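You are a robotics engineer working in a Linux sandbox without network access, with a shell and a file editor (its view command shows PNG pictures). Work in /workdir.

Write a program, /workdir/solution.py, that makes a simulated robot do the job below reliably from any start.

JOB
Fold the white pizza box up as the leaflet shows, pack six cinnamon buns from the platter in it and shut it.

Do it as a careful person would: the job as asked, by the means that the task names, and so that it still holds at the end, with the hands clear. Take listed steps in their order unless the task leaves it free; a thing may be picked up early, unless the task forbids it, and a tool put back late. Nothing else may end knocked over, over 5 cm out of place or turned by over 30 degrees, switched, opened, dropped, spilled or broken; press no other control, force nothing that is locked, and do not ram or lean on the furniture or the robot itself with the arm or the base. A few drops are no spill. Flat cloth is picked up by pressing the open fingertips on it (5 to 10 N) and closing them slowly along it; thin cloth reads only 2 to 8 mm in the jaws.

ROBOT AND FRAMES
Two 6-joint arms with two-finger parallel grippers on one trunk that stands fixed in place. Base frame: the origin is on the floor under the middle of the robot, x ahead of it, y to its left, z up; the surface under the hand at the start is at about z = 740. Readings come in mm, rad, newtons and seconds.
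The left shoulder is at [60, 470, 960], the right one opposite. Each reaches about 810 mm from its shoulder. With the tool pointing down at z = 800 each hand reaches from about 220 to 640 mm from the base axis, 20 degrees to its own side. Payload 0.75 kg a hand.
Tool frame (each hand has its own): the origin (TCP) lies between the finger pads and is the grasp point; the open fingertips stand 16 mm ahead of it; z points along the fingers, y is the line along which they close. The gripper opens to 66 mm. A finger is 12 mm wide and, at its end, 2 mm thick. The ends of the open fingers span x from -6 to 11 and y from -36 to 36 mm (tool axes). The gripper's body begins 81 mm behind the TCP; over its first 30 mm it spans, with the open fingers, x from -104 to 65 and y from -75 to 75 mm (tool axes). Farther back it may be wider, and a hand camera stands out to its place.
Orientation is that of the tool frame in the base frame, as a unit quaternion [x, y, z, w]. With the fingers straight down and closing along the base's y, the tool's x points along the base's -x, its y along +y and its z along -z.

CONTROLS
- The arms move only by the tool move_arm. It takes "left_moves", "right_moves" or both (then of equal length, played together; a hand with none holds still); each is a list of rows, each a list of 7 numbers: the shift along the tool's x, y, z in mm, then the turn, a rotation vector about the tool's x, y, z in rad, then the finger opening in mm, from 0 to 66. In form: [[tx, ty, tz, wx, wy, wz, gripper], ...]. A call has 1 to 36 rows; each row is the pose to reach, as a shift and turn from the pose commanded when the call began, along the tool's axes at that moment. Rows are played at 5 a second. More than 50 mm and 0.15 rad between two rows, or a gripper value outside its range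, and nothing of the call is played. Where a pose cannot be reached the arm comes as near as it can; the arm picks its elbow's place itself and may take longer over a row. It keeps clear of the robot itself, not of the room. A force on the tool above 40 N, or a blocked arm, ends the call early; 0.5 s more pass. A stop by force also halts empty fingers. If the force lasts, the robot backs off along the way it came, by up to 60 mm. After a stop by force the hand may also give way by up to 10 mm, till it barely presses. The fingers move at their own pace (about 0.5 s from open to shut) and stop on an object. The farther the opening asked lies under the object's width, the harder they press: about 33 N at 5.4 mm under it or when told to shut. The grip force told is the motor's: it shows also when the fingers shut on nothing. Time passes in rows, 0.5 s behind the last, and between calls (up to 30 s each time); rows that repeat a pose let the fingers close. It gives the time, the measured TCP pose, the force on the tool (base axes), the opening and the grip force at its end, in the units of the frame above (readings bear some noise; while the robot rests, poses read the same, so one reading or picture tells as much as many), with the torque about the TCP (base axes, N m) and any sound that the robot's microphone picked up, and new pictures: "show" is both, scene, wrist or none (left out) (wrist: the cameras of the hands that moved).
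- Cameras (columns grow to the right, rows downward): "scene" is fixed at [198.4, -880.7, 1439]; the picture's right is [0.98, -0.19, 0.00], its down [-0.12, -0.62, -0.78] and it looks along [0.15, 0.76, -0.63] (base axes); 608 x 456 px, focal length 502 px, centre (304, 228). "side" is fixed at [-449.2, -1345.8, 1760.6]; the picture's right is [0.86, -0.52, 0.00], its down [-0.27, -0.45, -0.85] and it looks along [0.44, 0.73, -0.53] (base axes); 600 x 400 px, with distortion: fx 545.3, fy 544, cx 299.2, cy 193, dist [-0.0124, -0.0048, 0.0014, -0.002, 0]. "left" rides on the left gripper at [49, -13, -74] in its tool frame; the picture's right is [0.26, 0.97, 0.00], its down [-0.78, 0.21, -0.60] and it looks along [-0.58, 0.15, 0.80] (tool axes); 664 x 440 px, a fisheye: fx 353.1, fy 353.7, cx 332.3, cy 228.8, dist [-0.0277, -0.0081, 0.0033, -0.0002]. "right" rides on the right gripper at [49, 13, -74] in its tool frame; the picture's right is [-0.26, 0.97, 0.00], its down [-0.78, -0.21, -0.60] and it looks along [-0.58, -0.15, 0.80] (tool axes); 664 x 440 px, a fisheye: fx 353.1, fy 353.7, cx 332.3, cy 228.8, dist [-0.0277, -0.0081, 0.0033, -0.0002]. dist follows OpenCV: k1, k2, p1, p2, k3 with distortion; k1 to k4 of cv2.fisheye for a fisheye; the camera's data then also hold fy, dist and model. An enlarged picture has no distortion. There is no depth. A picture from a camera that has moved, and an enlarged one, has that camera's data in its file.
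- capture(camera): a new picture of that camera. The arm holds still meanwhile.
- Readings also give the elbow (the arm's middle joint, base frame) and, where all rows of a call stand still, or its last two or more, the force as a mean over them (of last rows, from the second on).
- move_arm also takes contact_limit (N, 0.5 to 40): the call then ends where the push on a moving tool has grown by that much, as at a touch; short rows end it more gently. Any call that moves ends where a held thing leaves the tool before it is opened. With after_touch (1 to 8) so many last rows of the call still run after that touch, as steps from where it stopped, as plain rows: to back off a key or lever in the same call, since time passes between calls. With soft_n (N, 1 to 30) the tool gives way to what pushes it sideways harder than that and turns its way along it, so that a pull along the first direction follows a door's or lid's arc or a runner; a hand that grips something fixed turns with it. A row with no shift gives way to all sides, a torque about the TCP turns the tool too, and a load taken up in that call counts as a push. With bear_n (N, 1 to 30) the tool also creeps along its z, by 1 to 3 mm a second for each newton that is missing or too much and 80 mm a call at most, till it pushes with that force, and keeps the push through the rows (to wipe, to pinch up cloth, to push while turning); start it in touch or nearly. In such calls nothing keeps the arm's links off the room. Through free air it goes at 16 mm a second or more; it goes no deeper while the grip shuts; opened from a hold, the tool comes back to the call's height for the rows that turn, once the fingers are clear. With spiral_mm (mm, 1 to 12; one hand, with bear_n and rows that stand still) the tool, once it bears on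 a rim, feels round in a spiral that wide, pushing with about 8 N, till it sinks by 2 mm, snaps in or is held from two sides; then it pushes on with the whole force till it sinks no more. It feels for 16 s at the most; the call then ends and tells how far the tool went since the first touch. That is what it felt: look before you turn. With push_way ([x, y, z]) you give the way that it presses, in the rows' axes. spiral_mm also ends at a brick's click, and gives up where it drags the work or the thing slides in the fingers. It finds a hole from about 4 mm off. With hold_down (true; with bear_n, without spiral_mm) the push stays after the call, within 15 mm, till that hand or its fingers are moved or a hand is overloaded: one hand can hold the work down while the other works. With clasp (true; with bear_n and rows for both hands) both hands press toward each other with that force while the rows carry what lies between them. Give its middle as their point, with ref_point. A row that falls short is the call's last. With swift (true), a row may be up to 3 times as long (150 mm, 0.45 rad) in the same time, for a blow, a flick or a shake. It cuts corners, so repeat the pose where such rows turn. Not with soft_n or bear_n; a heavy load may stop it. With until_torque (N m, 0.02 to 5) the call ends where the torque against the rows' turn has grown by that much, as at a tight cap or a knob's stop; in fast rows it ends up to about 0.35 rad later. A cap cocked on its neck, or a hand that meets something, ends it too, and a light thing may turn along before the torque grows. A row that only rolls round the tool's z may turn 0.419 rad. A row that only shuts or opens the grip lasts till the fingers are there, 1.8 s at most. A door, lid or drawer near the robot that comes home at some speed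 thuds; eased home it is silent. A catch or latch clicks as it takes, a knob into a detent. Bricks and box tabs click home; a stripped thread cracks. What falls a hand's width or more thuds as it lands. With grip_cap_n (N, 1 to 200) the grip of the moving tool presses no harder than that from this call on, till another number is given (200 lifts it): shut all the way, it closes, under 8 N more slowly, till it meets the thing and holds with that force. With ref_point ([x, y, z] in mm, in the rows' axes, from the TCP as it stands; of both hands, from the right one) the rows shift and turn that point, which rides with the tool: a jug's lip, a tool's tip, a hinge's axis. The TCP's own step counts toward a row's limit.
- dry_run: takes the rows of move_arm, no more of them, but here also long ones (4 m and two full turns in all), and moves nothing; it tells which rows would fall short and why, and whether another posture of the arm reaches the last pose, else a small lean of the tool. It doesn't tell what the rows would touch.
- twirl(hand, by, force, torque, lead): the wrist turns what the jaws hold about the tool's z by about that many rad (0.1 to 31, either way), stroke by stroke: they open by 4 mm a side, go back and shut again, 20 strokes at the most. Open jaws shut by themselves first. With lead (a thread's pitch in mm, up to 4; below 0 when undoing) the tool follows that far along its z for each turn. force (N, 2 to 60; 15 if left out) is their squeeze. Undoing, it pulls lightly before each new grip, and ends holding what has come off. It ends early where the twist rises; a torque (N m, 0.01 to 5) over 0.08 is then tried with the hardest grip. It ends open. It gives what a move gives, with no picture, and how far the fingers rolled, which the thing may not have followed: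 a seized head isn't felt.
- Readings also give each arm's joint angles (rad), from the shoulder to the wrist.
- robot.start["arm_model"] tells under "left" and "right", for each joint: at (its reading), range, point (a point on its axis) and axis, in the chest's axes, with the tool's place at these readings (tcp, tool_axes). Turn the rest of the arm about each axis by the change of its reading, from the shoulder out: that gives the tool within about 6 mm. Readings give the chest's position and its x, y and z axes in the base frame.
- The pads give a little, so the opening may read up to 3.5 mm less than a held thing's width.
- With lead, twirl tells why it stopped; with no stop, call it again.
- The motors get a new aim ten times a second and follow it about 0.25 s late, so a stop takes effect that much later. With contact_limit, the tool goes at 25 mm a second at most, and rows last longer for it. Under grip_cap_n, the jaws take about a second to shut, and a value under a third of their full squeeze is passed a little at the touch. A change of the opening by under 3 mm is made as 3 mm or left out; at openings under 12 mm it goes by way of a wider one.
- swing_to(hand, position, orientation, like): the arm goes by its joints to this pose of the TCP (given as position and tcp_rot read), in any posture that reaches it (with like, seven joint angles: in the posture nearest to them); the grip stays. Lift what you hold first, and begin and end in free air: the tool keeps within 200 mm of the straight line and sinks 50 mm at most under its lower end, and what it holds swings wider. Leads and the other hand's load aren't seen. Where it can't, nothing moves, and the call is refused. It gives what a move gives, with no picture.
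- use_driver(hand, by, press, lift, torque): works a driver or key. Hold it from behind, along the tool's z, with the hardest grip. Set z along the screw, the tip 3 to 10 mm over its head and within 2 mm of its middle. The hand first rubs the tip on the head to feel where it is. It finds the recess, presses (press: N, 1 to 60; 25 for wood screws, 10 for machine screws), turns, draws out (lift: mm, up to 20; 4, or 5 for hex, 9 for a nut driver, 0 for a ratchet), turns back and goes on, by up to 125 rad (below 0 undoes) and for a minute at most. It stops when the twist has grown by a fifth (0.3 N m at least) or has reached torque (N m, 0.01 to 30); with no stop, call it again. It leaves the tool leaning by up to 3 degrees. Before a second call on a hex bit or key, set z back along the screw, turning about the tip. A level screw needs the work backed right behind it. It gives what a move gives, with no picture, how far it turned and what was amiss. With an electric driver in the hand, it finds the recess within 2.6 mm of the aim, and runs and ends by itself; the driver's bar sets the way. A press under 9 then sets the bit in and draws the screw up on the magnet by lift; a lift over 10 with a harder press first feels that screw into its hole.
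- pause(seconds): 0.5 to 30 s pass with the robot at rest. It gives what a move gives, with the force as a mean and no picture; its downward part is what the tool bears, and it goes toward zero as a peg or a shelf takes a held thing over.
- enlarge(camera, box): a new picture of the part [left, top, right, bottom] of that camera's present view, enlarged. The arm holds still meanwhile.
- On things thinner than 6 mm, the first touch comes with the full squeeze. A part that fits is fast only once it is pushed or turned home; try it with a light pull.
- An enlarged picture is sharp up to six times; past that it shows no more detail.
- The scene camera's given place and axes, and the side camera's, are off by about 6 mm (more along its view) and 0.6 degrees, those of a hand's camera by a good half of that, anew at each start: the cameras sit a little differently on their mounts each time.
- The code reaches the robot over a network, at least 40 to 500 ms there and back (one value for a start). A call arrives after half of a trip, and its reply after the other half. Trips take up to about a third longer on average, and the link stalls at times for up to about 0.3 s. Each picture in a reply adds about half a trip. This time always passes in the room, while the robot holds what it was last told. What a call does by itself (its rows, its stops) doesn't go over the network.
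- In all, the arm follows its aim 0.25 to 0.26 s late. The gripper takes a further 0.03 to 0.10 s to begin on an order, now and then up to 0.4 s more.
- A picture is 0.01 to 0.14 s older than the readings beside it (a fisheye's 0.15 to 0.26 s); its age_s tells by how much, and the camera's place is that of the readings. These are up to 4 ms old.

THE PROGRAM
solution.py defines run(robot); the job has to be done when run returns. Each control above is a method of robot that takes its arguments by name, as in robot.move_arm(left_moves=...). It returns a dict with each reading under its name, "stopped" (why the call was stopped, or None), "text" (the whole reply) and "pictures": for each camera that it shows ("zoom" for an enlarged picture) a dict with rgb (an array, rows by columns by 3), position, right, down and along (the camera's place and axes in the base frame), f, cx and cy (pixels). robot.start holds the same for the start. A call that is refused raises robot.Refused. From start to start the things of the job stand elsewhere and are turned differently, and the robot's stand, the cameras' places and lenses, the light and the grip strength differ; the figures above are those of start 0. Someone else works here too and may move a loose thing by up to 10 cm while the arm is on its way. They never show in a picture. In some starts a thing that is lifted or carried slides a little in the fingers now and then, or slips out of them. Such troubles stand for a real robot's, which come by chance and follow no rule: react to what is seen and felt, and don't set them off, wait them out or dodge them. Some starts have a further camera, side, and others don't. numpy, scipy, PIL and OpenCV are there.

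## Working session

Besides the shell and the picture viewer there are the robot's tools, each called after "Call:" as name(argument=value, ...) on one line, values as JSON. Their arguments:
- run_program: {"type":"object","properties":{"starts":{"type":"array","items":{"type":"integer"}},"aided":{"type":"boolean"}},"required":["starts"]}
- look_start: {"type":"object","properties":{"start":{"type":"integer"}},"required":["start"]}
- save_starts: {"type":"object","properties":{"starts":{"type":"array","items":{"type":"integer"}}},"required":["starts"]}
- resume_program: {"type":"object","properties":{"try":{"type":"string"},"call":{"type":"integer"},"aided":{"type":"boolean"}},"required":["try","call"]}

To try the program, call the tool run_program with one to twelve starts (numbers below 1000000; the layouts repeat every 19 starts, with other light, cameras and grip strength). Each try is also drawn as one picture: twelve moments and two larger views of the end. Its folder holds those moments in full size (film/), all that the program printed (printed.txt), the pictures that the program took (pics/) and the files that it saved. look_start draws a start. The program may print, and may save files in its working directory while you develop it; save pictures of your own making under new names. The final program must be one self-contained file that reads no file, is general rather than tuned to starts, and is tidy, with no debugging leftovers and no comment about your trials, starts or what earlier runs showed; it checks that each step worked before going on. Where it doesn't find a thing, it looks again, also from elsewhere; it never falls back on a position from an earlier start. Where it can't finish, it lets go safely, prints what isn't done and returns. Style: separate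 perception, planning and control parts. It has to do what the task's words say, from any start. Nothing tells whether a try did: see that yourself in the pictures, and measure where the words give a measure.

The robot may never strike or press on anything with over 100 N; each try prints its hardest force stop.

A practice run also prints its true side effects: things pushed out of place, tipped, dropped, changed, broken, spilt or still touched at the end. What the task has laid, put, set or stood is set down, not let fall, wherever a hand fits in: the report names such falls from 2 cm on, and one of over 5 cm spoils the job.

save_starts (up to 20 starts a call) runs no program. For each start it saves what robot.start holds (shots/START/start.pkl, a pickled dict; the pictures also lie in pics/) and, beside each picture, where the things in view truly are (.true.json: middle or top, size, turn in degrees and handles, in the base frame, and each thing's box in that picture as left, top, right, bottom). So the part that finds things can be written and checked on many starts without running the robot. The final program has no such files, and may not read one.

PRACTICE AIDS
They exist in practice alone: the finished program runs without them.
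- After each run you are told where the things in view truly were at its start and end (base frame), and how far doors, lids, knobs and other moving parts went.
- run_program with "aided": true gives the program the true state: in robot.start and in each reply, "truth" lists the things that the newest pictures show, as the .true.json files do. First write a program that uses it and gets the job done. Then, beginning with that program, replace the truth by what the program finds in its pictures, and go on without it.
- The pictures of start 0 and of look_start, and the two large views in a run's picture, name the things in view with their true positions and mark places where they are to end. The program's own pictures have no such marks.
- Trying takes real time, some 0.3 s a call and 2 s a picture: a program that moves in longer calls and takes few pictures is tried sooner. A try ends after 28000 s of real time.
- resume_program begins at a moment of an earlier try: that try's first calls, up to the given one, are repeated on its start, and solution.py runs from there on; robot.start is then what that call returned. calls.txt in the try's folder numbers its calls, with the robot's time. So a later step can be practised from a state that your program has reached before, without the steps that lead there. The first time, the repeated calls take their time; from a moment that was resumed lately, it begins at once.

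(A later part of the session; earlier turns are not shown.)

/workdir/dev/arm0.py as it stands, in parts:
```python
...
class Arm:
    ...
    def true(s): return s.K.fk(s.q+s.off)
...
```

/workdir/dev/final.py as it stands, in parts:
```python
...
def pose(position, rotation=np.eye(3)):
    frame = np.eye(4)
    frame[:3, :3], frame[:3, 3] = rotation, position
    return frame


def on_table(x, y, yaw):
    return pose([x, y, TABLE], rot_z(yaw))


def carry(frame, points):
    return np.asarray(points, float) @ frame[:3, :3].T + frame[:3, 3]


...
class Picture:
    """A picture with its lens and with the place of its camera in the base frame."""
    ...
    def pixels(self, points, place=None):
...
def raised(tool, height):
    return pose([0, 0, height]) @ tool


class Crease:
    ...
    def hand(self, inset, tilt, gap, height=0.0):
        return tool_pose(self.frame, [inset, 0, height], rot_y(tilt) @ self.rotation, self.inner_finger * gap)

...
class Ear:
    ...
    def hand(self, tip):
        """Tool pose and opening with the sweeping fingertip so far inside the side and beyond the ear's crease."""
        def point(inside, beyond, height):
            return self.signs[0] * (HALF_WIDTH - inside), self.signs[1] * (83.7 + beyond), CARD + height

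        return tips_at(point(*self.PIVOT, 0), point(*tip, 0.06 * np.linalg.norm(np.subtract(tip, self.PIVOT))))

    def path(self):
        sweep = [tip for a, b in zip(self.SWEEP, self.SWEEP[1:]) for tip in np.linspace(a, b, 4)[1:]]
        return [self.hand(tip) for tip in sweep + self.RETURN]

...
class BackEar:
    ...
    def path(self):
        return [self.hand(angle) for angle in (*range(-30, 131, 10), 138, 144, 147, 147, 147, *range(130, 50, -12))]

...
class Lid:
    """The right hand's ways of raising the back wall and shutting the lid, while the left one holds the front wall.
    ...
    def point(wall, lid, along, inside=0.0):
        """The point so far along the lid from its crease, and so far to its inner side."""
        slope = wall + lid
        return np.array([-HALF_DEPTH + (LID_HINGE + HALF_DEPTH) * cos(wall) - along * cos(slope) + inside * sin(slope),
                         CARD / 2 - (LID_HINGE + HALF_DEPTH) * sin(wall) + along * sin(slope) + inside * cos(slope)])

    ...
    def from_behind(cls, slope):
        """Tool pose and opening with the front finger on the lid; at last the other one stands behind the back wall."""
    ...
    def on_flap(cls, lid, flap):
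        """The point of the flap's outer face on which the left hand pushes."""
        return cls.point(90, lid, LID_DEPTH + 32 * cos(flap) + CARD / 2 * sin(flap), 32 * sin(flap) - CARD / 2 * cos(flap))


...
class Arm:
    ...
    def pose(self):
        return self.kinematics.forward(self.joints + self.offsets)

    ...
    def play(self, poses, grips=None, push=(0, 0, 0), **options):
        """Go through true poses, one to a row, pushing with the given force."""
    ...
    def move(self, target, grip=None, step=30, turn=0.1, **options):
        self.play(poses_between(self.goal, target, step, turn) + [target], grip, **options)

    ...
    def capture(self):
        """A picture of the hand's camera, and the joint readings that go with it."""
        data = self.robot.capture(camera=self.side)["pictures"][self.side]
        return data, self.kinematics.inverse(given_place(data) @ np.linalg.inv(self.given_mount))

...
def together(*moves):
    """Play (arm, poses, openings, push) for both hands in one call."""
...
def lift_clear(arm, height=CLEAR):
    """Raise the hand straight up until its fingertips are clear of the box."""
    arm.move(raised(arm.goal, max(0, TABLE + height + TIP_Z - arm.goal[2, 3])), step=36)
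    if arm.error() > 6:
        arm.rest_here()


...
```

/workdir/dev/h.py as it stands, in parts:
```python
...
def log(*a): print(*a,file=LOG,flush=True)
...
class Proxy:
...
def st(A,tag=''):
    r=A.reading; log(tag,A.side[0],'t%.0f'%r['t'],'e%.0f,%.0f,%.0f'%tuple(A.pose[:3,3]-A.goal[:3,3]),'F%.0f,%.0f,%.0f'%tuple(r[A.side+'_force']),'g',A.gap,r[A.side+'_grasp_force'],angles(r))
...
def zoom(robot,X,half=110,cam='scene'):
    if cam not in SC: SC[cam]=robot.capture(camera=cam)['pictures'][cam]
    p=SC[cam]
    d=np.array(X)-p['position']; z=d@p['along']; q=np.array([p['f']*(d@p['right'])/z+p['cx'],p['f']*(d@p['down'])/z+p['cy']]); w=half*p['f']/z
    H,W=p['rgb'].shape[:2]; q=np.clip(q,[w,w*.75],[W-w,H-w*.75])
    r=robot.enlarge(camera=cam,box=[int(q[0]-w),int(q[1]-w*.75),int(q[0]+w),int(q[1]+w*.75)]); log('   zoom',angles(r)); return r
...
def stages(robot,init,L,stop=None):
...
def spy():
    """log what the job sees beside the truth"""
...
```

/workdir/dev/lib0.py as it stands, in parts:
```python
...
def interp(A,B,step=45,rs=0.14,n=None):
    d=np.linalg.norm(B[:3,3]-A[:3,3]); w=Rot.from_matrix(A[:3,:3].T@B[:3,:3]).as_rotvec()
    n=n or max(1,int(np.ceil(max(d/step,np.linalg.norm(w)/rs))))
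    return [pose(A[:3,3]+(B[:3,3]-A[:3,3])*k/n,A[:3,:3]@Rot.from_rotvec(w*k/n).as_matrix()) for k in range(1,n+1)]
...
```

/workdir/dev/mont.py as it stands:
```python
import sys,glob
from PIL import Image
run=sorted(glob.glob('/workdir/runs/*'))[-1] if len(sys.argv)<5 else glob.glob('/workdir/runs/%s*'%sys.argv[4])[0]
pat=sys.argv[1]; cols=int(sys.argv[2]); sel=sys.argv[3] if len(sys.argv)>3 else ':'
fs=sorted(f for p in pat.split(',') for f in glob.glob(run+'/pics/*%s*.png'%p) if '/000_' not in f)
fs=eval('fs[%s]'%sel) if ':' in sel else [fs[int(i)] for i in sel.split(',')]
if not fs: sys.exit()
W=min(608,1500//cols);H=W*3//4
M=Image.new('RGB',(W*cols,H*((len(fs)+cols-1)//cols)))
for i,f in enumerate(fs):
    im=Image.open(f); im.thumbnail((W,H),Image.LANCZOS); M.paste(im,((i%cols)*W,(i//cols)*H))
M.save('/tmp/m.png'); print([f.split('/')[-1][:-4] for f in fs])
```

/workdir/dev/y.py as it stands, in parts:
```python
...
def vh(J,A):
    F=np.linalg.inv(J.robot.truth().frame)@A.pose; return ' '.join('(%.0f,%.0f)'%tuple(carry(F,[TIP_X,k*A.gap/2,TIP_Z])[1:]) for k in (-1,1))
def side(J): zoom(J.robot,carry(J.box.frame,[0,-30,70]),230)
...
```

Call:
resume_program(try="061_start12", call=660, aided=true)

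```text
start 12: the program ran to its end; ended at 1526 s after 179 calls; force stops 1, the hardest at 48 N; side effects: buns box lid is still touched; buns box roll is still touched; picture: runs/069_start12/film.png
truly, at the start (base frame, mm): white pizza box middle [437.0, -230.0, 741.0], turned -178.0 degrees; cinnamon bun middle [392.0, 38.0, 762.0], turned 165.0 degrees; white pizza box inside top [437.0, -231.0, 743.0], turned -178.0 degrees; cinnamon bun middle [561.0, 63.0, 762.0], turned 73.0 degrees; cinnamon bun middle [477.0, 50.0, 762.0], turned -61.0 degrees; cinnamon bun middle [548.0, 146.0, 762.0], turned 6.0 degrees; cinnamon bun middle [380.0, 121.0, 762.0], turned 98.0 degrees; cinnamon bun middle [464.0, 133.0, 762.0], turned -128.0 degrees; white pizza box right front ear middle [305.0, -122.0, 741.0], turned to -0.0 degrees (shut 90.0, open 0.0); white pizza box right side middle [309.0, -234.0, 741.0], turned to 0.0 degrees (shut 90.0, open 0.0); white pizza box front wall middle [433.0, -116.0, 741.0], turned to -0.0 degrees (shut 90.0, open 0.0); white pizza box wall top middle [432.0, -86.0, 741.0], turned to -0.0 degrees (shut 90.0, open 0.0); white pizza box inner wall middle [431.0, -57.0, 741.0], turned to -0.0 degrees (shut 90.0, open 0.0); white pizza box right back ear middle [314.0, -347.0, 741.0], turned to 0.0 degrees (shut 90.0, open 0.0); white pizza box back wall middle [441.0, -343.0, 741.0], turned to -0.0 degrees (shut 90.0, open 0.0); platter middle [470.0, 92.0, 745.0], turned -82.0 degrees
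truly, at the end (base frame, mm): white pizza box middle [415.0, -189.0, 741.0], turned 180.0 degrees; cinnamon bun middle [392.0, 38.0, 762.0], turned 165.0 degrees; white pizza box inside top [415.0, -191.0, 743.0], turned 180.0 degrees; cinnamon bun middle [561.0, 63.0, 762.0], turned 73.0 degrees; cinnamon bun middle [477.0, 50.0, 762.0], turned -61.0 degrees; cinnamon bun middle [548.0, 146.0, 762.0], turned 6.0 degrees; cinnamon bun middle [380.0, 121.0, 762.0], turned 98.0 degrees; cinnamon bun middle [464.0, 133.0, 762.0], turned -128.0 degrees; white pizza box wall top middle [415.0, -106.0, 795.0], turned to 84.8 degrees (shut 90.0, open 0.0); white pizza box inner wall middle [415.0, -109.0, 769.0], turned to 95.3 degrees (shut 90.0, open 0.0); white pizza box front wall middle [415.0, -103.0, 768.0], turned to 90.5 degrees (shut 90.0, open 0.0); white pizza box back wall middle [414.0, -275.0, 768.0], turned to 90.5 degrees (shut 90.0, open 0.0); white pizza box lid middle [415.0, -208.0, 841.0], turned to 54.7 degrees (shut 90.0, open 0.0); white pizza box lid flap middle [415.0, -119.0, 884.0], turned to 44.3 degrees (shut 90.0, open 0.0); white pizza box left back ear middle [487.0, -272.0, 768.0], turned to 90.0 degrees (shut 90.0, open 0.0); white pizza box right front ear middle [342.0, -106.0, 768.0], turned to 90.0 degrees (shut 90.0, open 0.0)
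truly, parts that move: white pizza box right front ear turns from 90 (shut) to 0 (open) degrees: -0 at the start, -0 to 90.3 on the way, 90 at the end; white pizza box right side turns from 90 (shut) to 0 (open) degrees: 0 at the start, 0 to 89.1 on the way, 89 at the end; white pizza box front wall turns from 90 (shut) to 0 (open) degrees: -0 at the start, -0 to 90.5 on the way, 90.5 at the end; white pizza box wall top turns from 90 (shut) to 0 (open) degrees: -0 at the start, -0 to 84.8 on the way, 84.8 at the end; white pizza box inner wall turns from 90 (shut) to 0 (open) degrees: -0 at the start, -0 to 95.3 on the way, 95.3 at the end; white pizza box right back ear turns from 90 (shut) to 0 (open) degrees: 0 at the start, -3 to 90 on the way, 90 at the end; white pizza box back wall turns from 90 (shut) to 0 (open) degrees: -0 at the start, -0.1 to 90.5 on the way, 90.5 at the end; white pizza box left back ear turns from 90 (shut) to 0 (open) degrees: 86.8 at the start, 86.5 to 90 on the way, 90 at the end
```

```bash
cd /workdir; dev/M 80 | grep -v "^   down"
```

```text
runs/069_start12
== wings
look 662 r t1198 [380 -118 2] d3,-2,-0 z-0.1 a0.0,0.0 
   rezero r 1,4,2
   top tilt 28 g 30 llw 5
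look 675 r t1225 [380 -118 2] d3,-2,-1 z0.1 a0.0,0.0  llw 5/5
   top tilt 54 g 41 llw 61
   rezero r -92,-3,14
look 690 r t1256 [372 -116 -1] d4,-2,-1 z1.0 a0.1,0.1  llw 34/29
   rezero r -7,-0,-6
   top tilt 28 g 3 llw 110
look 704 r t1281 [364 -115 -2] d3,-3,-1 z0.5 a-0.0,0.0  llw 57/56
   top tilt 42 g 10 llw 162
look 714 r t1299 [362 -116 -2] d2,-2,-1 z-0.0 a0.0,0.0  llw 87/86
slide left side [ 414. -196.] 0
look 723 r t1316 [413 -192 0] d2,-2,-1 z0.3 a0.0,0.0 wt 89/84 
look 725 r t1319 [413 -192 0] d3,-2,-1 z-0.5 a-0.0,0.1 
   top tilt 54 g 42 rlw 59
  . 738 r t1348 F-6,0,3 g 65.6 0.4 stopped in row 11 (right hand): the force on the tool passed its limit at 48 N (the readings are fro  [412 -192 742
look 740 r t1350 [412 -192 0] d3,-3,-1 z-0.4 a-0.0,0.1 rlw 27/26
   rezero r 8,-1,2
   top tilt 54 g 22 rlw 114
look 756 r t1376 [412 -192 0] d3,-2,-1 z-0.4 a-0.0,0.0 rlw 58/58
   top tilt 42 g 9 rlw 162
look 766 r t1394 [412 -192 0] d3,-2,-1 z-0.4 a-0.0,0.0 rlw 85/86
  . 771 r t1404 F4,1,3 g 8.6 11.6 stopped in row 14 (right hand): the held thing left the tool; the commanded pose is now the measured  [411 -192 742 
   top tilt 42 g 9 rlw 164
look 775 r t1411 [416 -191 0] d3,-2,-0 z-0.0 a-0.0,0.0 rlw 94/94
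   rezero r 3,0,6
look 777 r t1416 [416 -191 0] d1,-4,-0 z0.1 a0.0,-0.0 
   top tilt 54 g 42 lf 57
look 792 r t1447 [415 -191 0] d2,-4,-0 z0.0 a0.0,-0.0 lf 24/24
   top tilt 54 g 35 lf 86
look 805 r t1470 [415 -188 0] d1,-5,-1 z0.2 a0.0,0.0 lf 45/44
CKPT wings call 806 t1472 real 322 [415 -188 742 0 t0] lbe 86 lf 44 llw 86 rbe 85 rlw 94
== lift
look 809 r t1475 [415 -188 0] d2,-5,-1 z-0.2 a0.0,0.0 
   rezero l -0,-2,3
hold (61,55) (61,55) l t1482 e1,-0,-2 F-6,8,25 g 0.0 0.0 [415 -188 741 0 t0] lbe 86 rbe 85 
grip r t1490 e0,2,-1 F1,-0,3 g 2.2 11.6 [415 -188 741 0 t0] lf 53 llw 86 
lift r t1492 e-0,2,-2 F-0,1,-9 g 2.2 11.4 [415 -189 742 0 t0] l 12 lf 46 
lift r t1494 e-1,-0,-2 F-0,-1,-8 g 2.2 11.4 [415 -189 742 0 t1] l 12 lf 43 
lift r t1496 e-1,-1,-1 F-9,-8,-4 g 2.2 11.2 [415 -189 742 0 t1] l 12 lf 38 
lift r t1498 e-1,-0,-1 F-11,-12,-2 g 2.2 11.5 [415 -189 742 0 t0] l 11 lf 36 
   zoom [415 -189 742 0 t0] l 10 lf 36 
back r t1501 e-1,2,-0 F10,2,-1 g 2.2 11.4 [415 -189 741 0 t0] l 2 lf 45 
open r t1503 e-1,1,-1 F-2,-2,1 g 36.2 0.1 [415 -189 741 0 t0] lf 45 
off r t1504 e-1,2,-1 F0,-0,-7 g 36.2 0.1 [415 -189 741 0 t0] lf 44 
   zoom [415 -189 741 0 t0] lf 44 
   rezero r -3,1,-1
look 829 r t1508 [415 -189 0] d2,-4,-1 z-0.2 a0.0,-0.0 wt 88/85 
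[417.2 -192.6 -0.8] bw 31 lbe 87 lf 44 llw 86 rbe 86 rlw 94 
CKPT lift call 830 t1510 real 43 [415 -189 741 0 t0] lbe 87 rbe 86 
== sweep
under r t1516 e2,0,0 F2,-0,4 g 66.0 0.1 [415 -189 741 0 t0] lf 44 
59 (-233,114) (-190,165) r t1518 e2,-0,-0 F9,-4,-3 g 66.0 0.0 [415 -189 741 0 t0] l 2 lf 44 llw 86 
99 (-117,129) (-73,178) r t1520 e3,-1,-0 F2,-2,3 g 66.0 0.1 [415 -189 741 0 t0] l 8 lf 44 llw 86 rlw 94 
139 (-92,57) (-43,101) r t1523 e4,-1,3 F3,-2,6 g 66.0 0.1 [415 -189 741 0 t0] bw 90 l 46 lbe 90 rbe 90 
148 (-92,48) (-45,88) r t1524 e3,-1,2 F-8,-3,5 g 62.2 0.8 [415 -189 741 0 t0] bw 90 l 54 lbe 90 lf 44 
   zoom [415 -189 741 0 t0] bw 90 l 54 lbe 90 lf 44 
CKPT sweep call 839 t1526 real 20 [415 -189 741 0 t0] bw 90 l 55 lbe 90 lf 44 
```

```bash
cd /workdir; d=runs/069_start12; ls $d | head -20; grep -n "" $d/calls.txt | sed -n '684,692p;734,741p' | cut -c1-260; sed -n '5,12p' $d/log.txt | cut -c1-200; grep -n "738" $d/log.txt | cut -c1-300
```

```text
calls.txt
film
film.png
log.txt
look662.pkl
look675.pkl
look690.pkl
look704.pkl
look714.pkl
look723.pkl
look725.pkl
look740.pkl
look756.pkl
look766.pkl
look775.pkl
look777.pkl
look792.pkl
look805.pkl
look809.pkl
look829.pkl
684:684 1245.8 s move_arm
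685:685 1248.0 s move_arm
686:686 1250.0 s move_arm
687:687 1252.1 s move_arm
688:688 1254.1 s move_arm
689:689 1256.0 s move_arm
690:690 1256.3 s capture
691:691 1259.1 s move_arm
692:692 1260.3 s move_arm
734:734 1339.0 s move_arm
735:735 1340.9 s move_arm
736:736 1343.0 s move_arm
737:737 1345.1 s move_arm
738:738 1348.1 s move_arm
739:739 1349.7 s move_arm
740:740 1350.0 s capture
741:741 1351.9 s move_arm
   top tilt 28 g 30 llw 5
look 675 r t1225 [380 -118 2] d3,-2,-1 z0.1 a0.0,0.0 wt 90/84 llw 5/5
   down e0.9,0.4,0.7 F22 h0.6,3.3
   top tilt 54 g 41 llw 61
   rezero r -92,-3,14
look 690 r t1256 [372 -116 -1] d4,-2,-1 z1.0 a0.1,0.1 wt 90/84 llw 34/29
   rezero r -7,-0,-6
   down e0.4,1.7,-0.2 F20 h1.7,3.3
23:  . 738 r t1348 F-6,0,3 g 65.6 0.4 stopped in row 11 (right hand): the force on the tool passed its limit at 48 N (the readings are fro  [412 -192 742 0 t0] lbe 87 llw 86 rbe 85 rlw 26 rs 89
```

```bash
cd /workdir; d=runs/069_start12; ls $d/film $d/pics | head -60; cat $d/printed.txt | head -20
```

```text
runs/069_start12/film:
00_1112s.png
01_1171s.png
02_1171s.png
03_1234s.png
04_1299s.png
05_1299s.png
06_1369s.png
07_1369s.png
08_1443s.png
09_1498s.png
10_1498s.png
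11_1526s.png

runs/069_start12/pics:
737_right.json
737_right.png
750_right.json
750_right.png
766_right.json
766_right.png
780_right.json
780_right.png
791_right.json
791_right.png
800_right.json
800_right.png
802_right.json
802_right.png
817_right.json
817_right.png
834_right.json
834_right.png
844_right.json
844_right.png
853_right.json
853_right.png
855_right.json
855_right.png
871_right.json
871_right.png
884_right.json
884_right.png
888_right.json
888_right.png
900_scene.json
900_scene.png
901_zoom.json
901_zoom.png
905_zoom.json
905_zoom.png
908_right.json
908_right.png
917_zoom.json
917_zoom.png
```

```bash
cd /workdir; cp solution.py /tmp/sol_keep.py; cat > solution.py <<'EOF'
import sys; sys.path.insert(0,'/workdir/dev')
from y import *
def run(robot):
    r=robot.start; log(r['text'][:1500]); robot=Proxy(robot)
    zoom(robot,r['right_position'],130); robot.capture(camera='right')
    r=robot.pause(seconds=1); log(r['text'][:900])
EOF
```

```text
(no output)
```

Call:
resume_program(try="069_start12", call=688, aided=true)

```text
start 12: the program ran to its end; ended at 1257 s after 4 calls; force stops 0; side effects: buns box lid is still touched; picture: runs/070_start12/film.png
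truly, at the start (base frame, mm): white pizza box middle [437.0, -230.0, 741.0], turned -178.0 degrees; cinnamon bun middle [392.0, 38.0, 762.0], turned 165.0 degrees; white pizza box inside top [437.0, -231.0, 743.0], turned -178.0 degrees; cinnamon bun middle [561.0, 63.0, 762.0], turned 73.0 degrees; cinnamon bun middle [477.0, 50.0, 762.0], turned -61.0 degrees; cinnamon bun middle [548.0, 146.0, 762.0], turned 6.0 degrees; cinnamon bun middle [380.0, 121.0, 762.0], turned 98.0 degrees; cinnamon bun middle [464.0, 133.0, 762.0], turned -128.0 degrees; white pizza box right front ear middle [305.0, -122.0, 741.0], turned to -0.0 degrees (shut 90.0, open 0.0); white pizza box right side middle [309.0, -234.0, 741.0], turned to 0.0 degrees (shut 90.0, open 0.0); white pizza box front wall middle [433.0, -116.0, 741.0], turned to -0.0 degrees (shut 90.0, open 0.0); white pizza box wall top middle [432.0, -86.0, 741.0], turned to -0.0 degrees (shut 90.0, open 0.0); white pizza box inner wall middle [431.0, -57.0, 741.0], turned to -0.0 degrees (shut 90.0, open 0.0); white pizza box right back ear middle [314.0, -347.0, 741.0], turned to 0.0 degrees (shut 90.0, open 0.0); white pizza box back wall middle [441.0, -343.0, 741.0], turned to -0.0 degrees (shut 90.0, open 0.0); platter middle [470.0, 92.0, 745.0], turned -82.0 degrees
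truly, at the end (base frame, mm): white pizza box middle [376.0, -117.0, 742.0], turned -179.0 degrees; cinnamon bun middle [392.0, 38.0, 762.0], turned 165.0 degrees; white pizza box inside top [376.0, -119.0, 743.0], turned -179.0 degrees; cinnamon bun middle [561.0, 63.0, 762.0], turned 73.0 degrees; cinnamon bun middle [477.0, 50.0, 762.0], turned -61.0 degrees; cinnamon bun middle [548.0, 146.0, 762.0], turned 6.0 degrees; cinnamon bun middle [380.0, 121.0, 762.0], turned 98.0 degrees; cinnamon bun middle [464.0, 133.0, 762.0], turned -128.0 degrees; white pizza box left lid wing middle [495.0, -339.0, 752.0], turned to 29.3 degrees (shut 90.0, open 0.0); white pizza box lid middle [380.0, -338.0, 741.0], turned to 0.0 degrees (shut 90.0, open 0.0); white pizza box lid flap middle [382.0, -442.0, 742.0], turned to 0.1 degrees (shut 90.0, open 0.0); white pizza box left back ear middle [450.0, -201.0, 769.0], turned to 86.6 degrees (shut 90.0, open 0.0); white pizza box back wall middle [378.0, -230.0, 742.0], turned to -0.0 degrees (shut 90.0, open 0.0); white pizza box right lid wing middle [262.0, -344.0, 742.0], turned to 0.1 degrees (shut 90.0, open 0.0); white pizza box left side middle [478.0, -115.0, 768.0], turned to 89.0 degrees (shut 90.0, open 0.0); white pizza box right back ear middle [304.0, -204.0, 769.0], turned to 85.6 degrees (shut 90.0, open 0.0)
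truly, parts that move: white pizza box right front ear turns from 90 (shut) to 0 (open) degrees: -0 at the start, -0 to 89.6 on the way, 89.6 at the end; white pizza box right side turns from 90 (shut) to 0 (open) degrees: 0 at the start, 0 to 89.1 on the way, 89.1 at the end; white pizza box front wall turns from 90 (shut) to 0 (open) degrees: -0 at the start, -0 to 89.5 on the way, 89.5 at the end; white pizza box wall top turns from 90 (shut) to 0 (open) degrees: -0 at the start, -0 to 84 on the way, 84 at the end; white pizza box inner wall turns from 90 (shut) to 0 (open) degrees: -0 at the start, -0 to 95.2 on the way, 95.2 at the end; white pizza box right back ear turns from 90 (shut) to 0 (open) degrees: 0 at the start, 0 to 85.6 on the way, 85.6 at the end; white pizza box back wall turns from 90 (shut) to 0 (open) degrees: -0 at the start, -0.1 to -0 on the way, -0 at the end; white pizza box left back ear turns from 90 (shut) to 0 (open) degrees: 86.7 at the start, 86.6 to 86.7 on the way, 86.6 at the end
```

```bash
cd /workdir; d=$(ls -d runs/* | tail -1); grep -i "right\|zoom\|stop\|^t" $d/log.txt | cut -c1-220; ls $d/pics
```

```text
t: 1254.1
right_position: [490.6, -346.0, 770.2]
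right_tcp_rot: [0.701, -0.662, 0.185, -0.191]
right_force: [-5.7, -2.7, 13.9]
right_torque: [-0.18, 0.1, 0.03]
right_finger_gap: 50.4
right_grasp_force: 0.0
right_joint angles: [0.349, 0.487, 0.0, 2.107, -1.37, 0.159, 0.047]
right_elbow: [241.0, -404.1, 1197.0]
right hand out of reach, approached as far as the arm can: row 5 (row 5: the arm can't take that pose from this posture; short by 6.0 mm and 0.105 rad)
right joints allow a turn about the tool's z of: [3.142, -3.142]
   zoom [376 -117 742 1 t0] lbe 87 llw 29 ls 89 rbe 86
t: 1257.1
right_position: [490.9, -346.2, 770.2]
right_tcp_rot: [0.698, -0.665, 0.184, -0.192]
right_force: [-6.1, -2.1, 15.8]
right_mean force: [-5.28, -2.16, 14.99]
right_torque: [-0.15, 0.27, 0.07]
right_finger_gap: 50.8
right_grasp_force: 0.0
right_joint angles: [0.347, 0.487, 0.0, 2.105, -1.358, 0.157, 0.042]
right_elbow: [241.0, -404.1, 1197.0]
766_scene.json
766_scene.png
767_zoom.json
767_zoom.png
768_right.json
768_right.png
```

```bash
cd /workdir
cat >> dev/y.py <<'EOF'
def both(J,tag): st(J.right,tag+' R'+vh(J,J.right)); st(J.left,'    L'+vh(J,J.left))
def tuck(J):
    R,L=J.right,J.left; F=J.frame
    def at(p): return F@Lid.hand(p,55)
    L.move(raised(F@ON_RIDGE,8)); 
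    top=Lid.on_flap(56,25)
    L.play([at(p) for p in ((90,70),(118,85),(120,120),(115,top[1]+8),(top[0]+8,top[1]+8),top)]); both(J,'above')
    p,g=Lid.from_behind(148)
    for fs in ((35,45,55,62),(68,74,80,80)):
        f=fs[-1]; N=4*(f-40)/40; n=np.array([0,-sin(148+f-180),-cos(148+f-180)])*N
        together((L,[at(Lid.on_flap(58,k)) for k in fs],0,F[:3,:3]@n),(R,[F@p]*4,g,F[:3,:3]@[0,-n[1],-3])); both(J,'arc %d'%f)
    side(J)
    for lids in ((60,62,64,66),(68,70,72,72),(74,76,76,76)):
        P=[Lid.from_behind(90+a) for a in lids]
        together((L,[at((73,Lid.on_flap(a,np.interp(a,(58,66,76),(82,96,102)))[1])) for a in lids],0,F[:3,:3]@[0,-5,-1]),
                 (R,[F@p for p,g in P],[g for p,g in P],F[:3,:3]@[0,4,-3])); both(J,'down %d'%lids[-1])
        if lids[-1]==72: zoom(J.robot,carry(F,[0,70,70]),140,'side')
def down(J):
    R,L=J.right,J.left; F=J.frame; J.robot.verbose=False
    def at(p): return F@Lid.hand(p,55)
    P=[Lid.from_behind(90+a) for a in (77,79,80,81,81)]
    together((L,[at(p) for p in ((78,63),(86,66),(96,70),(108,80),(108,100))],0,(0,0,0)),(R,[F@p for p,g in P],[g for p,g in P],(0,0,-6))); both(J,'L off')
    L.move(at((100,115))); L.move(at(Lid.point(90,72,148,-CARD/2))); 
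    L.play([at(Lid.point(90,a,148,-CARD/2)) for a in (75,78,81,84,84)]); both(J,'84')
    R.move(raised(R.goal,40),OPEN); lift_clear(R,170)
    L.play([at(Lid.point(90,a,148,-CARD/2)) for a in (86,88,90,90,90)],push=(0,0,-3)); both(J,'90')
    L.play([L.goal]*3,push=(0,0,-7)); both(J,'press')
    L.move(raised(L.goal,12),step=3); st(L,'ease'); lift_clear(L,130); J.robot.pause(seconds=5); side(J)
EOF
cat > solution.py <<'EOF'
import sys; sys.path.insert(0,'/workdir/dev')
from y import *
spy()
def run(robot): stages(robot,Job,[('sweep',sweep),('tuck',tuck),('down',down)])
EOF
```

```text
(no output)
```

Call:
resume_program(try="069_start12", call=839, aided=true)

```text
start 12: the program ran to its end; ended at 1565 s after 25 calls; force stops 1, the hardest at 48 N; side effects: none; picture: runs/071_start12/film.png
truly, at the start (base frame, mm): white pizza box middle [437.0, -230.0, 741.0], turned -178.0 degrees; cinnamon bun middle [392.0, 38.0, 762.0], turned 165.0 degrees; white pizza box inside top [437.0, -231.0, 743.0], turned -178.0 degrees; cinnamon bun middle [561.0, 63.0, 762.0], turned 73.0 degrees; cinnamon bun middle [477.0, 50.0, 762.0], turned -61.0 degrees; cinnamon bun middle [548.0, 146.0, 762.0], turned 6.0 degrees; cinnamon bun middle [380.0, 121.0, 762.0], turned 98.0 degrees; cinnamon bun middle [464.0, 133.0, 762.0], turned -128.0 degrees; white pizza box right front ear middle [305.0, -122.0, 741.0], turned to -0.0 degrees (shut 90.0, open 0.0); white pizza box right side middle [309.0, -234.0, 741.0], turned to 0.0 degrees (shut 90.0, open 0.0); white pizza box front wall middle [433.0, -116.0, 741.0], turned to -0.0 degrees (shut 90.0, open 0.0); white pizza box wall top middle [432.0, -86.0, 741.0], turned to -0.0 degrees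 (shut 90.0, open 0.0); white pizza box inner wall middle [431.0, -57.0, 741.0], turned to -0.0 degrees (shut 90.0, open 0.0); white pizza box right back ear middle [314.0, -347.0, 741.0], turned to 0.0 degrees (shut 90.0, open 0.0); white pizza box back wall middle [441.0, -343.0, 741.0], turned to -0.0 degrees (shut 90.0, open 0.0); platter middle [470.0, 92.0, 745.0], turned -82.0 degrees
truly, at the end (base frame, mm): white pizza box middle [415.0, -191.0, 742.0], turned 180.0 degrees; cinnamon bun middle [392.0, 38.0, 762.0], turned 165.0 degrees; white pizza box inside top [415.0, -193.0, 743.0], turned 180.0 degrees; cinnamon bun middle [561.0, 63.0, 762.0], turned 73.0 degrees; cinnamon bun middle [477.0, 50.0, 762.0], turned -61.0 degrees; cinnamon bun middle [548.0, 146.0, 762.0], turned 6.0 degrees; cinnamon bun middle [380.0, 121.0, 762.0], turned 98.0 degrees; cinnamon bun middle [464.0, 133.0, 762.0], turned -128.0 degrees; white pizza box wall top middle [416.0, -108.0, 795.0], turned to 83.7 degrees (shut 90.0, open 0.0); white pizza box inner wall middle [416.0, -111.0, 769.0], turned to 95.5 degrees (shut 90.0, open 0.0); white pizza box lid flap middle [416.0, -116.0, 769.0], turned to 86.2 degrees (shut 90.0, open 0.0); white pizza box front wall middle [416.0, -104.0, 768.0], turned to 89.5 degrees (shut 90.0, open 0.0); white pizza box lid middle [415.0, -198.0, 793.0], turned to 93.6 degrees (shut 90.0, open 0.0); white pizza box back wall middle [415.0, -279.0, 768.0], turned to 87.7 degrees (shut 90.0, open 0.0); white pizza box left lid wing middle [513.0, -196.0, 772.0], turned to 88.0 degrees (shut 90.0, open 0.0); white pizza box left side middle [517.0, -192.0, 768.0], turned to 89.5 degrees (shut 90.0, open 0.0)
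truly, parts that move: white pizza box right front ear turns from 90 (shut) to 0 (open) degrees: -0 at the start, -0 to -0 on the way, -0 at the end; white pizza box right side turns from 90 (shut) to 0 (open) degrees: 0 at the start, 0 to 89 on the way, 89 at the end; white pizza box front wall turns from 90 (shut) to 0 (open) degrees: -0 at the start, -0 to 90.5 on the way, 89.5 at the end; white pizza box wall top turns from 90 (shut) to 0 (open) degrees: -0 at the start, -0 to 84.8 on the way, 83.7 at the end; white pizza box inner wall turns from 90 (shut) to 0 (open) degrees: -0 at the start, -0 to 95.5 on the way, 95.5 at the end; white pizza box right back ear turns from 90 (shut) to 0 (open) degrees: 0 at the start, 0 to 90 on the way, 89.4 at the end; white pizza box back wall turns from 90 (shut) to 0 (open) degrees: -0 at the start, -0.1 to 90.5 on the way, 87.7 at the end; white pizza box left lid wing turns from 90 (shut) to 0 (open) degrees: 29.3 at the start, 29.3 to 161.7 on the way, 88 at the end
```

```bash
cd /workdir; dev/M 80 | sed -E 's/[lr]be (89|90) ?//g'
```

```text
runs/071_start12
== tuck
above R(-94,48) (-47,88) r t1524 e3,-1,2 F-8,-3,5 g 62.2 0.8 [415 -189 741 0 t0] bw 90 l 54 lf 44 
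    L(73,152) (74,151) l t1530 e-1,-0,-1 F-12,13,2 g 0.6 0.1 [414 -187 741 0 t0] bw 90 l 54 lf 44 llw 87 rlw 94 
arc 62 R(-90,44) (-42,83) r t1531 e1,0,-2 F-6,-1,3 g 62.0 0.2 [414 -191 741 0 t0] bw 90 l 60 lf 58 
    L(78,124) (78,124) l t1531 e-0,0,-2 F-11,13,4 g 0.6 0.1 [414 -191 741 0 t0] bw 90 l 60 lf 58 
arc 80 R(-90,44) (-42,83) r t1533 e1,0,-2 F-2,-4,2 g 62.2 0.5 [414 -191 741 0 t0] bw 90 l 61 lf 76 
    L(73,115) (73,115) l t1533 e0,1,-3 F-12,16,4 g 0.6 0.4 [414 -191 741 0 t0] bw 90 l 61 lf 76 
   zoom [414 -191 741 0 t0] bw 90 l 61 lf 77 
down 66 R(-93,42) (-41,76) r t1535 e1,-3,-3 F-1,-5,-4 g 62.2 0.1 [414 -191 741 -1 t0] bw 86 l 74 lf 85 
    L(72,91) (72,91) l t1535 e0,0,-0 F2,2,5 g 0.4 0.0 [414 -191 741 -1 t0] bw 86 l 74 lf 85 
down 72 R(-92,43) (-38,72) r t1537 e1,-5,-1 F-5,-8,-2 g 61.2 6.0 [415 -194 741 -1 t0] bw 86 l 78 lf 86 
    L(75,76) (75,76) l t1537 e4,1,2 F-9,16,8 g 0.4 0.1 [415 -194 741 -1 t0] bw 86 l 78 lf 86 
   zoom [415 -194 741 -1 t0] bw 86 l 78 lf 86 
down 76 R(-90,46) (-36,72) r t1540 e2,-3,2 F-7,-7,-0 g 60.0 1.6 [416 -193 742 0 t0] bw 90 l 75 lf 98 
    L(75,63) (75,62) l t1540 e4,1,-0 F-10,14,5 g 0.4 0.1 [416 -193 742 0 t0] bw 90 l 75 lf 98 
CKPT tuck call 851 t1541 real 29 [416 -193 742 0 t0] bw 90 l 75 lf 98 
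== down
L off R(-92,41) (-36,63) r t1543 e1,-3,-2 F-3,-5,6 g 59.6 0.4 [414 -192 741 0 t0] bw 87 l 86 lf 91 
    L(108,100) (108,100) l t1543 e-0,1,0 F8,-9,-5 g 0.6 0.0 [414 -192 741 0 t0] bw 87 l 86 lf 91 
84 R(-93,41) (-37,63) r t1543 e1,-3,-2 F-3,-5,6 g 59.6 0.4 [414 -192 741 0 t0] bw 87 l 86 lf 91 
    L(57,74) (57,74) l t1548 e-1,-2,2 F2,-3,5 g 0.4 0.1 [415 -191 741 0 t0] bw 87 l 87 lf 91 
90 R(-92,159) (-31,183) r t1551 e0,0,-0 F-1,-0,-7 g 66.0 0.1 [415 -191 741 0 t0] l 88 lf 91 llw 88 rlw 94 
    L(59,56) (60,55) l t1552 e-1,-0,-1 F-9,10,8 g 0.4 0.0 [415 -191 741 0 t0] l 94 lf 86 llw 88 
press R(-92,159) (-31,183) r t1551 e0,0,-0 F-1,-0,-7 g 66.0 0.1 [415 -191 741 0 t0] l 88 lf 91 llw 88 rlw 94 
    L(59,56) (59,56) l t1554 e-1,-1,-1 F-1,-0,8 g 0.0 0.0 [415 -191 741 0 t0] l 94 lf 86 llw 88 
ease l t1556 e-1,-0,0 F13,-15,-7 g 0.6 0.0 [415 -191 742 0 t0] l 94 lf 86 llw 88 
   zoom [415 -191 742 0 t0] bw 88 l 94 lf 86 llw 88 
CKPT down call 864 t1564 real 29 [415 -191 742 0 t0] bw 88 l 94 lf 86 llw 88 
```

```bash
cd /workdir; python3 dev/mont.py zoom 3
```

```text
['927_zoom', '931_zoom', '945_zoom']
```

View /tmp/m.png

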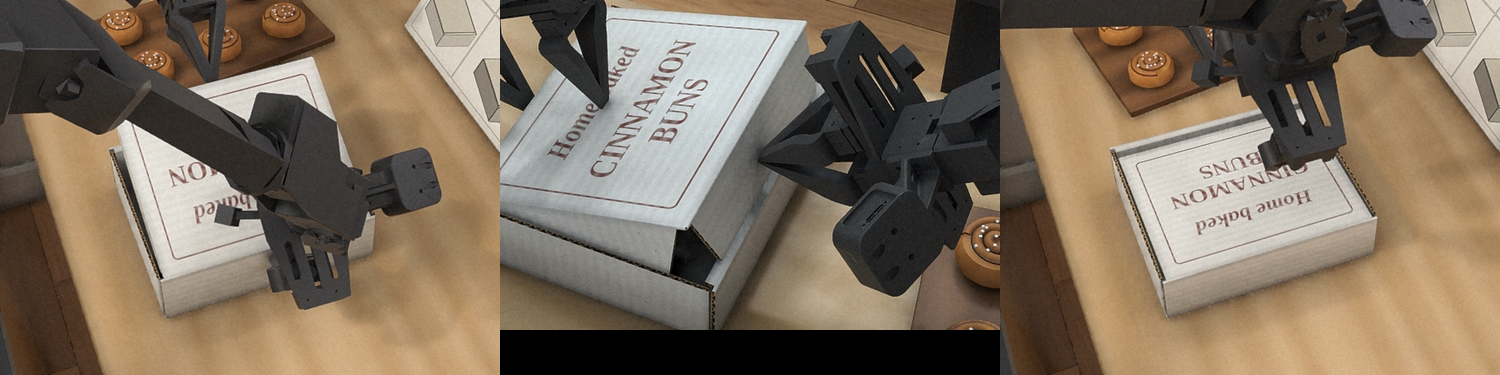

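```bash
cd /workdir; ls shots | tr '\n' ' '; ls shots/3 shots/3/pics; cat > /tmp/t.py <<'EOF'
import sys,json,glob; sys.path.insert(0,'/workdir/dev')
from final import *
for s in range(19):
    T={}
    for f in glob.glob(f'shots/{s}/**/*.true.json',recursive=True):
        d=json.load(open(f)); d=d if isinstance(d,list) else d.get('things',d)
        for t in d: T[(t['name'],tuple(np.round(t.get('centre',t.get('top',[0,0,0])))))]=t
    box=[t for t in T.values() if t['name']=='white pizza box'][0]; F=on_table(*box['centre'][:2],box['yaw']+180)
    pl=[t for t in T.values() if t['name']=='platter']
    buns=np.array([t['centre'] for t in T.values() if t['name']=='cinnamon bun'])
    o=' '.join('(%.0f,%.0f,z%.0f | uv %.0f,%.0f)'%(*b,*carry(np.linalg.inv(F),b)[:2]) for b in buns if b[2]<760)
    on=buns[buns[:,2]>=760]
    print(s,'box %.0f %.0f %.0f'%(*box['centre'][:2],box['yaw']%360-180),'platter','%.0f %.0f %.0f'%(*pl[0]['centre'][:2],pl[0]['yaw']) if pl else None,len(buns),'x %.0f..%.0f y %.0f..%.0f'%(on[:,0].min(),on[:,0].max(),on[:,1].min(),on[:,1].max()),'d %.0f..%.0f'%tuple(np.sort(np.linalg.norm(on[:,:2]-[60,470],axis=1))[[0,-1]]),o, sorted({t['name'] for t in T.values() if 'pizza' not in t['name']}-{'platter','cinnamon bun'}))
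EOF
python3 /tmp/t.py
```

```text
0 1 10 11 12 13 14 15 16 17 18 2 3 4 5 6 7 8 9 shots/3:
pics
start.pkl

shots/3/pics:
000_left.json
000_left.png
000_left.true.json
000_right.json
000_right.png
000_right.true.json
000_scene.json
000_scene.png
000_scene.true.json
000_side.json
000_side.png
000_side.true.json
0 box 330 -150 7 platter 377 143 -88 6 x 290..463 y 98..187 d 369..544  []
1 box 468 -180 -5 platter 445 148 -89 6 x 360..531 y 105..191 d 411..595  []
2 box 433 -127 -2 platter 464 193 -101 6 x 372..555 y 136..251 d 394..584  []
3 box 350 -173 -12 platter 355 146 -86 6 x 273..443 y 98..194 d 407..526 (367,-80,z755 | uv -3,95) []
4 box 439 -230 -9 platter 430 95 -100 6 x 339..521 y 39..151 d 433..620  []
5 box 394 -260 -22 platter 346 98 -86 6 x 258..434 y 49..146 d 391..553  []
6 box 343 -222 5 platter 342 147 -87 6 x 255..429 y 101..193 d 345..516  []
7 box 452 -199 5 platter 405 100 -90 6 x 320..490 y 58..142 d 419..541 (435,-109,z755 | uv -9,91) []
8 box 447 -191 -7 platter 476 100 -102 6 x 384..567 y 42..158 d 462..651  []
9 box 333 -170 9 platter 336 148 -90 6 x 251..422 y 106..190 d 340..458 (324,-75,z755 | uv 6,95) []
10 box 454 -242 8 platter 405 100 -90 6 x 320..490 y 58..142 d 419..596  []
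11 box 358 -183 16 platter 352 142 -89 6 x 266..438 y 99..186 d 353..528  []
12 box 437 -230 2 platter 470 92 -82 6 x 380..561 y 38..146 d 473..645  []
13 box 374 -222 0 platter 370 146 -94 6 x 282..458 y 98..195 d 357..540  []
14 box 373 -169 -4 platter 335 141 -74 6 x 242..429 y 77..205 d 362..506  []
15 box 472 -254 0 platter 466 94 -81 6 x 376..557 y 40..149 d 469..640  []
16 box 428 -155 15 platter 461 146 -94 6 x 379..549 y 98..193 d 422..610 (403,-67,z755 | uv -1,91) []
17 box 399 -274 -35 platter 405 100 -90 6 x 320..490 y 58..142 d 419..596  []
18 box 512 -260 -10 platter 454 93 -88 6 x 368..540 y 49..137 d 457..636  []
```

```bash
cd /workdir; cat > /tmp/t.py <<'EOF'
import sys,json,glob; sys.path.insert(0,'/workdir/dev')
from final import *
from PIL import Image
f='runs/071_start12/pics/931_zoom'; d=json.load(open(f+'.json')); im=np.array(Image.open(f+'.png').convert('RGB')); print(im.shape,{k:v for k,v in d.items() if k!='rgb'})
d['rgb']=im; P=Picture(d); F=on_table(415,-194,-1)
T=F@Lid.hand((75,76),55); T=pose([4,0,0])@T
big=cv2.resize(np.uint8(255*(im/255.)**.6),None,fx=2,fy=2,interpolation=cv2.INTER_CUBIC)
off=np.array([0,0])
for z in (0,20,40,60,74):
  for s in (-1,1):
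    for x,c in ((8.8+.19*z,(255,0,0)),(-1.3-.35*z,(0,255,0))):
      p=P.pixels(carry(T,[x,s*(1.2+.46*z),16-z]))*2+.5; cv2.circle(big,tuple(np.int32(p)),3,c,-1)
H,W=big.shape[:2]; Image.fromarray(big[int(H*.1):int(H*.85),int(W*.45):int(W*.95)]).save('/tmp/m.png')
EOF
python3 /tmp/t.py
```

```text
(396, 600, 3) {'position': [996.9, 92.1, 1506.4], 'right': [-0.3984, 0.9172, 0.0], 'down': [0.6839, 0.297, -0.6664], 'along': [-0.6112, -0.2655, -0.7456], 'f': 1737.3, 'cx': 238.4, 'cy': 191.2, 'age_s': 0.023}
```

View /tmp/m.png

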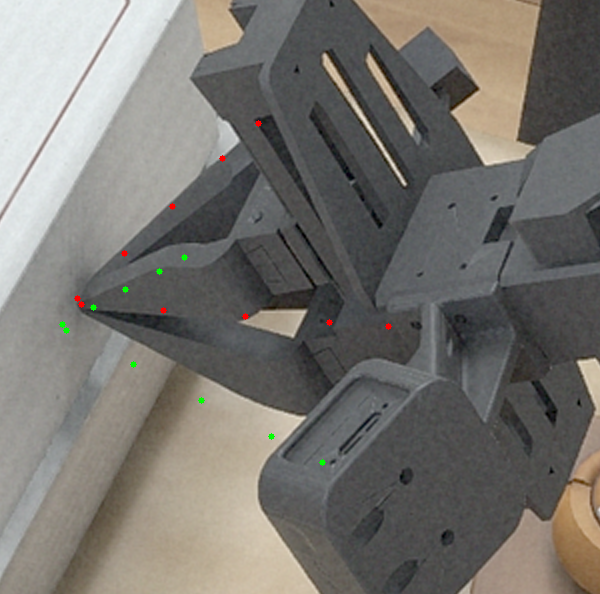

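```bash
cd /workdir
for r in 040 042; do grep -h "^look\|top tilt\|CKPT\|pressed" runs/${r}_start12/log.txt | sed -E 's/ z-?[0-9.]+ a[-0-9.,]+//; s/ d[-0-9,]+//' | cut -c1-110; done | grep -v "\] *$" | head -60
```

```text
CKPT zero call 198 t366 real 1 [419 -236 742 2 t0] ls 78 rs 72
   pressed r t384 e4,-2,3 F9,3,6 g 27.8 0.0 [413 -238 741 2 t0] ls 134 rs 71
   top tilt 42 g 28 ls 134
look 212 r t389 [408 -239 2] ls 81/82
   pressed r t405 e5,-3,2 F9,6,5 g 27.6 0.0 [402 -242 741 2 t0] ls 133 rs 71
   top tilt 42 g 28 ls 133
look 224 r t410 [397 -243 3] ls 82/82
   pressed r t427 e-7,-0,1 F-13,-4,21 g 23.0 0.0 [396 -243 741 3 t0] ls 82 rbe -6 rfe -6 rs 136
   top tilt 42 g 23 rs 136
look 237 r t432 [400 -243 3] rs 78/78
   pressed r t445 e-4,-1,1 F-12,-5,14 g 27.2 0.0 [404 -243 741 2 t0] ls 82 rbe -8 rfe -8 rs 137
   top tilt 42 g 27 rs 137
look 247 r t450 [411 -242 2] rs 81/82
CKPT sides2 call 248 t452 real 97 [411 -242 742 2 t0] ls 82 rbe -3 rfe -3 rs 82
look 265 r t490 [409 -245 2] rfe 72/72
look 280 r t523 [409 -248 2] lfe 67/67
look 292 r t548 [408 -251 2] lfe 69/70
look 303 r t570 [408 -253 2] lfe 72/72
look 315 r t592 [408 -255 2] lfe 74/74
CKPT ears call 316 t594 real 159 [408 -255 742 2 t0] lfe 74 ls 68 rfe 72 rs 72
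   top tilt 54 g 48 iw 54
look 331 r t624 [406 -256 1] iw 21/24
   top tilt 54 g 41 iw 77
look 345 r t648 [405 -258 2] wt 4/-0 iw 34/38
   top tilt 28 g 3 iw 105
look 357 r t670 [402 -262 1] wt 25/0 iw 28/55
   top tilt 42 g 12 iw 145
look 366 r t686 [400 -267 1] wt 37/1 iw 39/76
   top tilt 42 g 18 iw 150
look 375 r t703 [399 -269 1] wt 8/1 iw 76/83
CKPT roll call 376 t706 real 124 [399 -269 742 1 t0] iw 83 lfe 73 ls 68 rfe 72 rs 72
look 378 r t707 [399 -269 1] wt 8/1 iw 76/83
   top tilt 28 g 39 fw 0
look 391 r t733 [398 -272 1] fw 1/0 wt 7/1 iw 76/83
   top tilt 41 g 39 fw 7
look 405 r t761 [394 -276 1] fw 7/6 wt 7/1 iw 76/83
   top tilt 45 g 58 fw 52
look 419 r t791 [394 -277 2] fw 22/22 wt 8/2 iw 77/83
CKPT fw call 420 t794 real 92 [394 -277 742 2 t0] fw 22 iw 83 lfe 73 ls 68 rfe 72 rs 72
look 423 r t798 [394 -277 2] iw 78/83
look 431 r t813 [391 -276 2] iw 77/83 rs 81/72 ls 73/82 lfe 79/73
look 439 r t829 [386 -277 1] iw 77/83 rs 82/82 ls 81/82
CKPT square call 440 t832 real 32 [386 -277 742 1 t0] iw 83 lfe 73 ls 82 rbe -3 rfe 72 rs 82
look 449 r t847 [320 -173 1] iw 77/83
look 454 l t858 [322 -171 1] iw 78/83
CKPT hold call 455 t860 real 26 [322 -171 741 1 t0] fw 17 iw 83 ls 82 rbe -3 rfe 72 rs 82
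CKPT raising call 474 t883 real 27 [322 -171 741 1 t0] fw 91 iw 77 lfe 95 ls 76 rfe 97 rs 75
```

```bash
cd /workdir; grep -h -B1 "^look [0-9]* l " runs/0[3-6]*/log.txt | grep "^look\|^hold" | cut -c1-75 | head -14; grep -h "^look" runs/042_start12/log.txt | sed -n '16,19p' | cut -c1-75; sed -n 1,12p runs/057_start12/log.txt | cut -c1-130; grep -h "margin" runs/04[2-6]*/log.txt | head -5
```

```text
look 342 l t641 [312 -159 1] d1,-2,-1 z0.1 a0.0,-0.0 fw 24/15 bw 12/0
look 643 l t1354 [312 -169 0] d3,-2,-0 z-0.7 a-0.0,0.0 
hold r t726 e1,4,2 F-2,-5,28 g 9.0 0.1 [306 -176 741 1 t0] fw 19 lfe 65 ls 
look 396 l t729 [306 -176 1] d1,-0,-1 z0.5 a-0.0,-0.0 wt 43/12 iw 53/80 rfe
hold r t855 e0,2,2 F-3,-5,25 g 8.0 0.0 [322 -171 741 1 t0] fw 17 lfe 73 ls 
look 454 l t858 [322 -171 1] d2,-1,-0 z0.3 a-0.0,-0.1 iw 78/83
look 375 r t703 [399 -269 1] d1,-3,-0 z-0.1 a0.0,-0.0 wt 8/1 iw 76/83
look 378 r t707 [399 -269 1] d1,-3,-0 z0.1 a0.0,-0.0 wt 8/1 iw 76/83
look 391 r t733 [398 -272 1] d1,-3,-0 z0.2 a0.0,-0.0 fw 1/0 wt 7/1 iw 76/83
look 405 r t761 [394 -276 1] d1,-3,-0 z-0.2 a0.0,-0.0 fw 7/6 wt 7/1 iw 76/8
== seat2
push 14 19 (80,61) (80,61) fw 90.3 wt 62.9 iw 116.0 ls 88.1 lfe 90.0 tot 178.9 Lg 11.0 17.7
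lean (75,15) (90,15) fw 89.6 wt 65.8 iw 108.0 ls 88.1 lfe 90.0 tot 173.8 Lg 14.8 0.5
push 16 20 (81,61) (81,61) fw 89.6 wt 66.2 iw 107.3 ls 88.1 lfe 90.0 tot 173.5 Lg 14.8 0.5
close fw 90.0 wt 69.9 iw 110.1 ls 88.3 lfe 90.0 tot 180.0 Lg 8.8 9.6
push 20 26 (80,60) (80,60) fw 90.0 wt 70.0 iw 110.1 ls 88.3 lfe 90.0 tot 180.1 Lg 8.8 9.6
push 23 32 (80,60) (80,60) fw 90.0 wt 70.8 iw 109.3 ls 88.4 lfe 90.0 tot 180.1 Lg 8.8 9.6
push 26 33 (80,60) (80,60) fw 90.0 wt 72.5 iw 107.7 ls 88.4 lfe 90.0 tot 180.2 Lg 8.8 9.6
push 28 38 (80,60) (80,60) fw 90.1 wt 74.7 iw 105.6 ls 88.6 lfe 90.0 tot 180.3 Lg 8.8 9.6
   zoom [311 -172 742 2 t0] fw 90 iw 104 lfe 90 ls 89 rs 89 wt 76
  . 575 l t1044 F-5,14,3 g 14.8 0.1  ['heard: click, click'] [311 -171 742 2 t0] fw 90 iw 98 lfe 90 ls 89 rs 89 wt 83
open (79,59) (79,59) fw 90.2 wt 84.5 iw 96.0 ls 89.0 lfe 89.7 tot 180.5 Lg 14.8 0.1
margin 19.181400299072266
margin 19.181400299072266
margin -27.748784437851555
```

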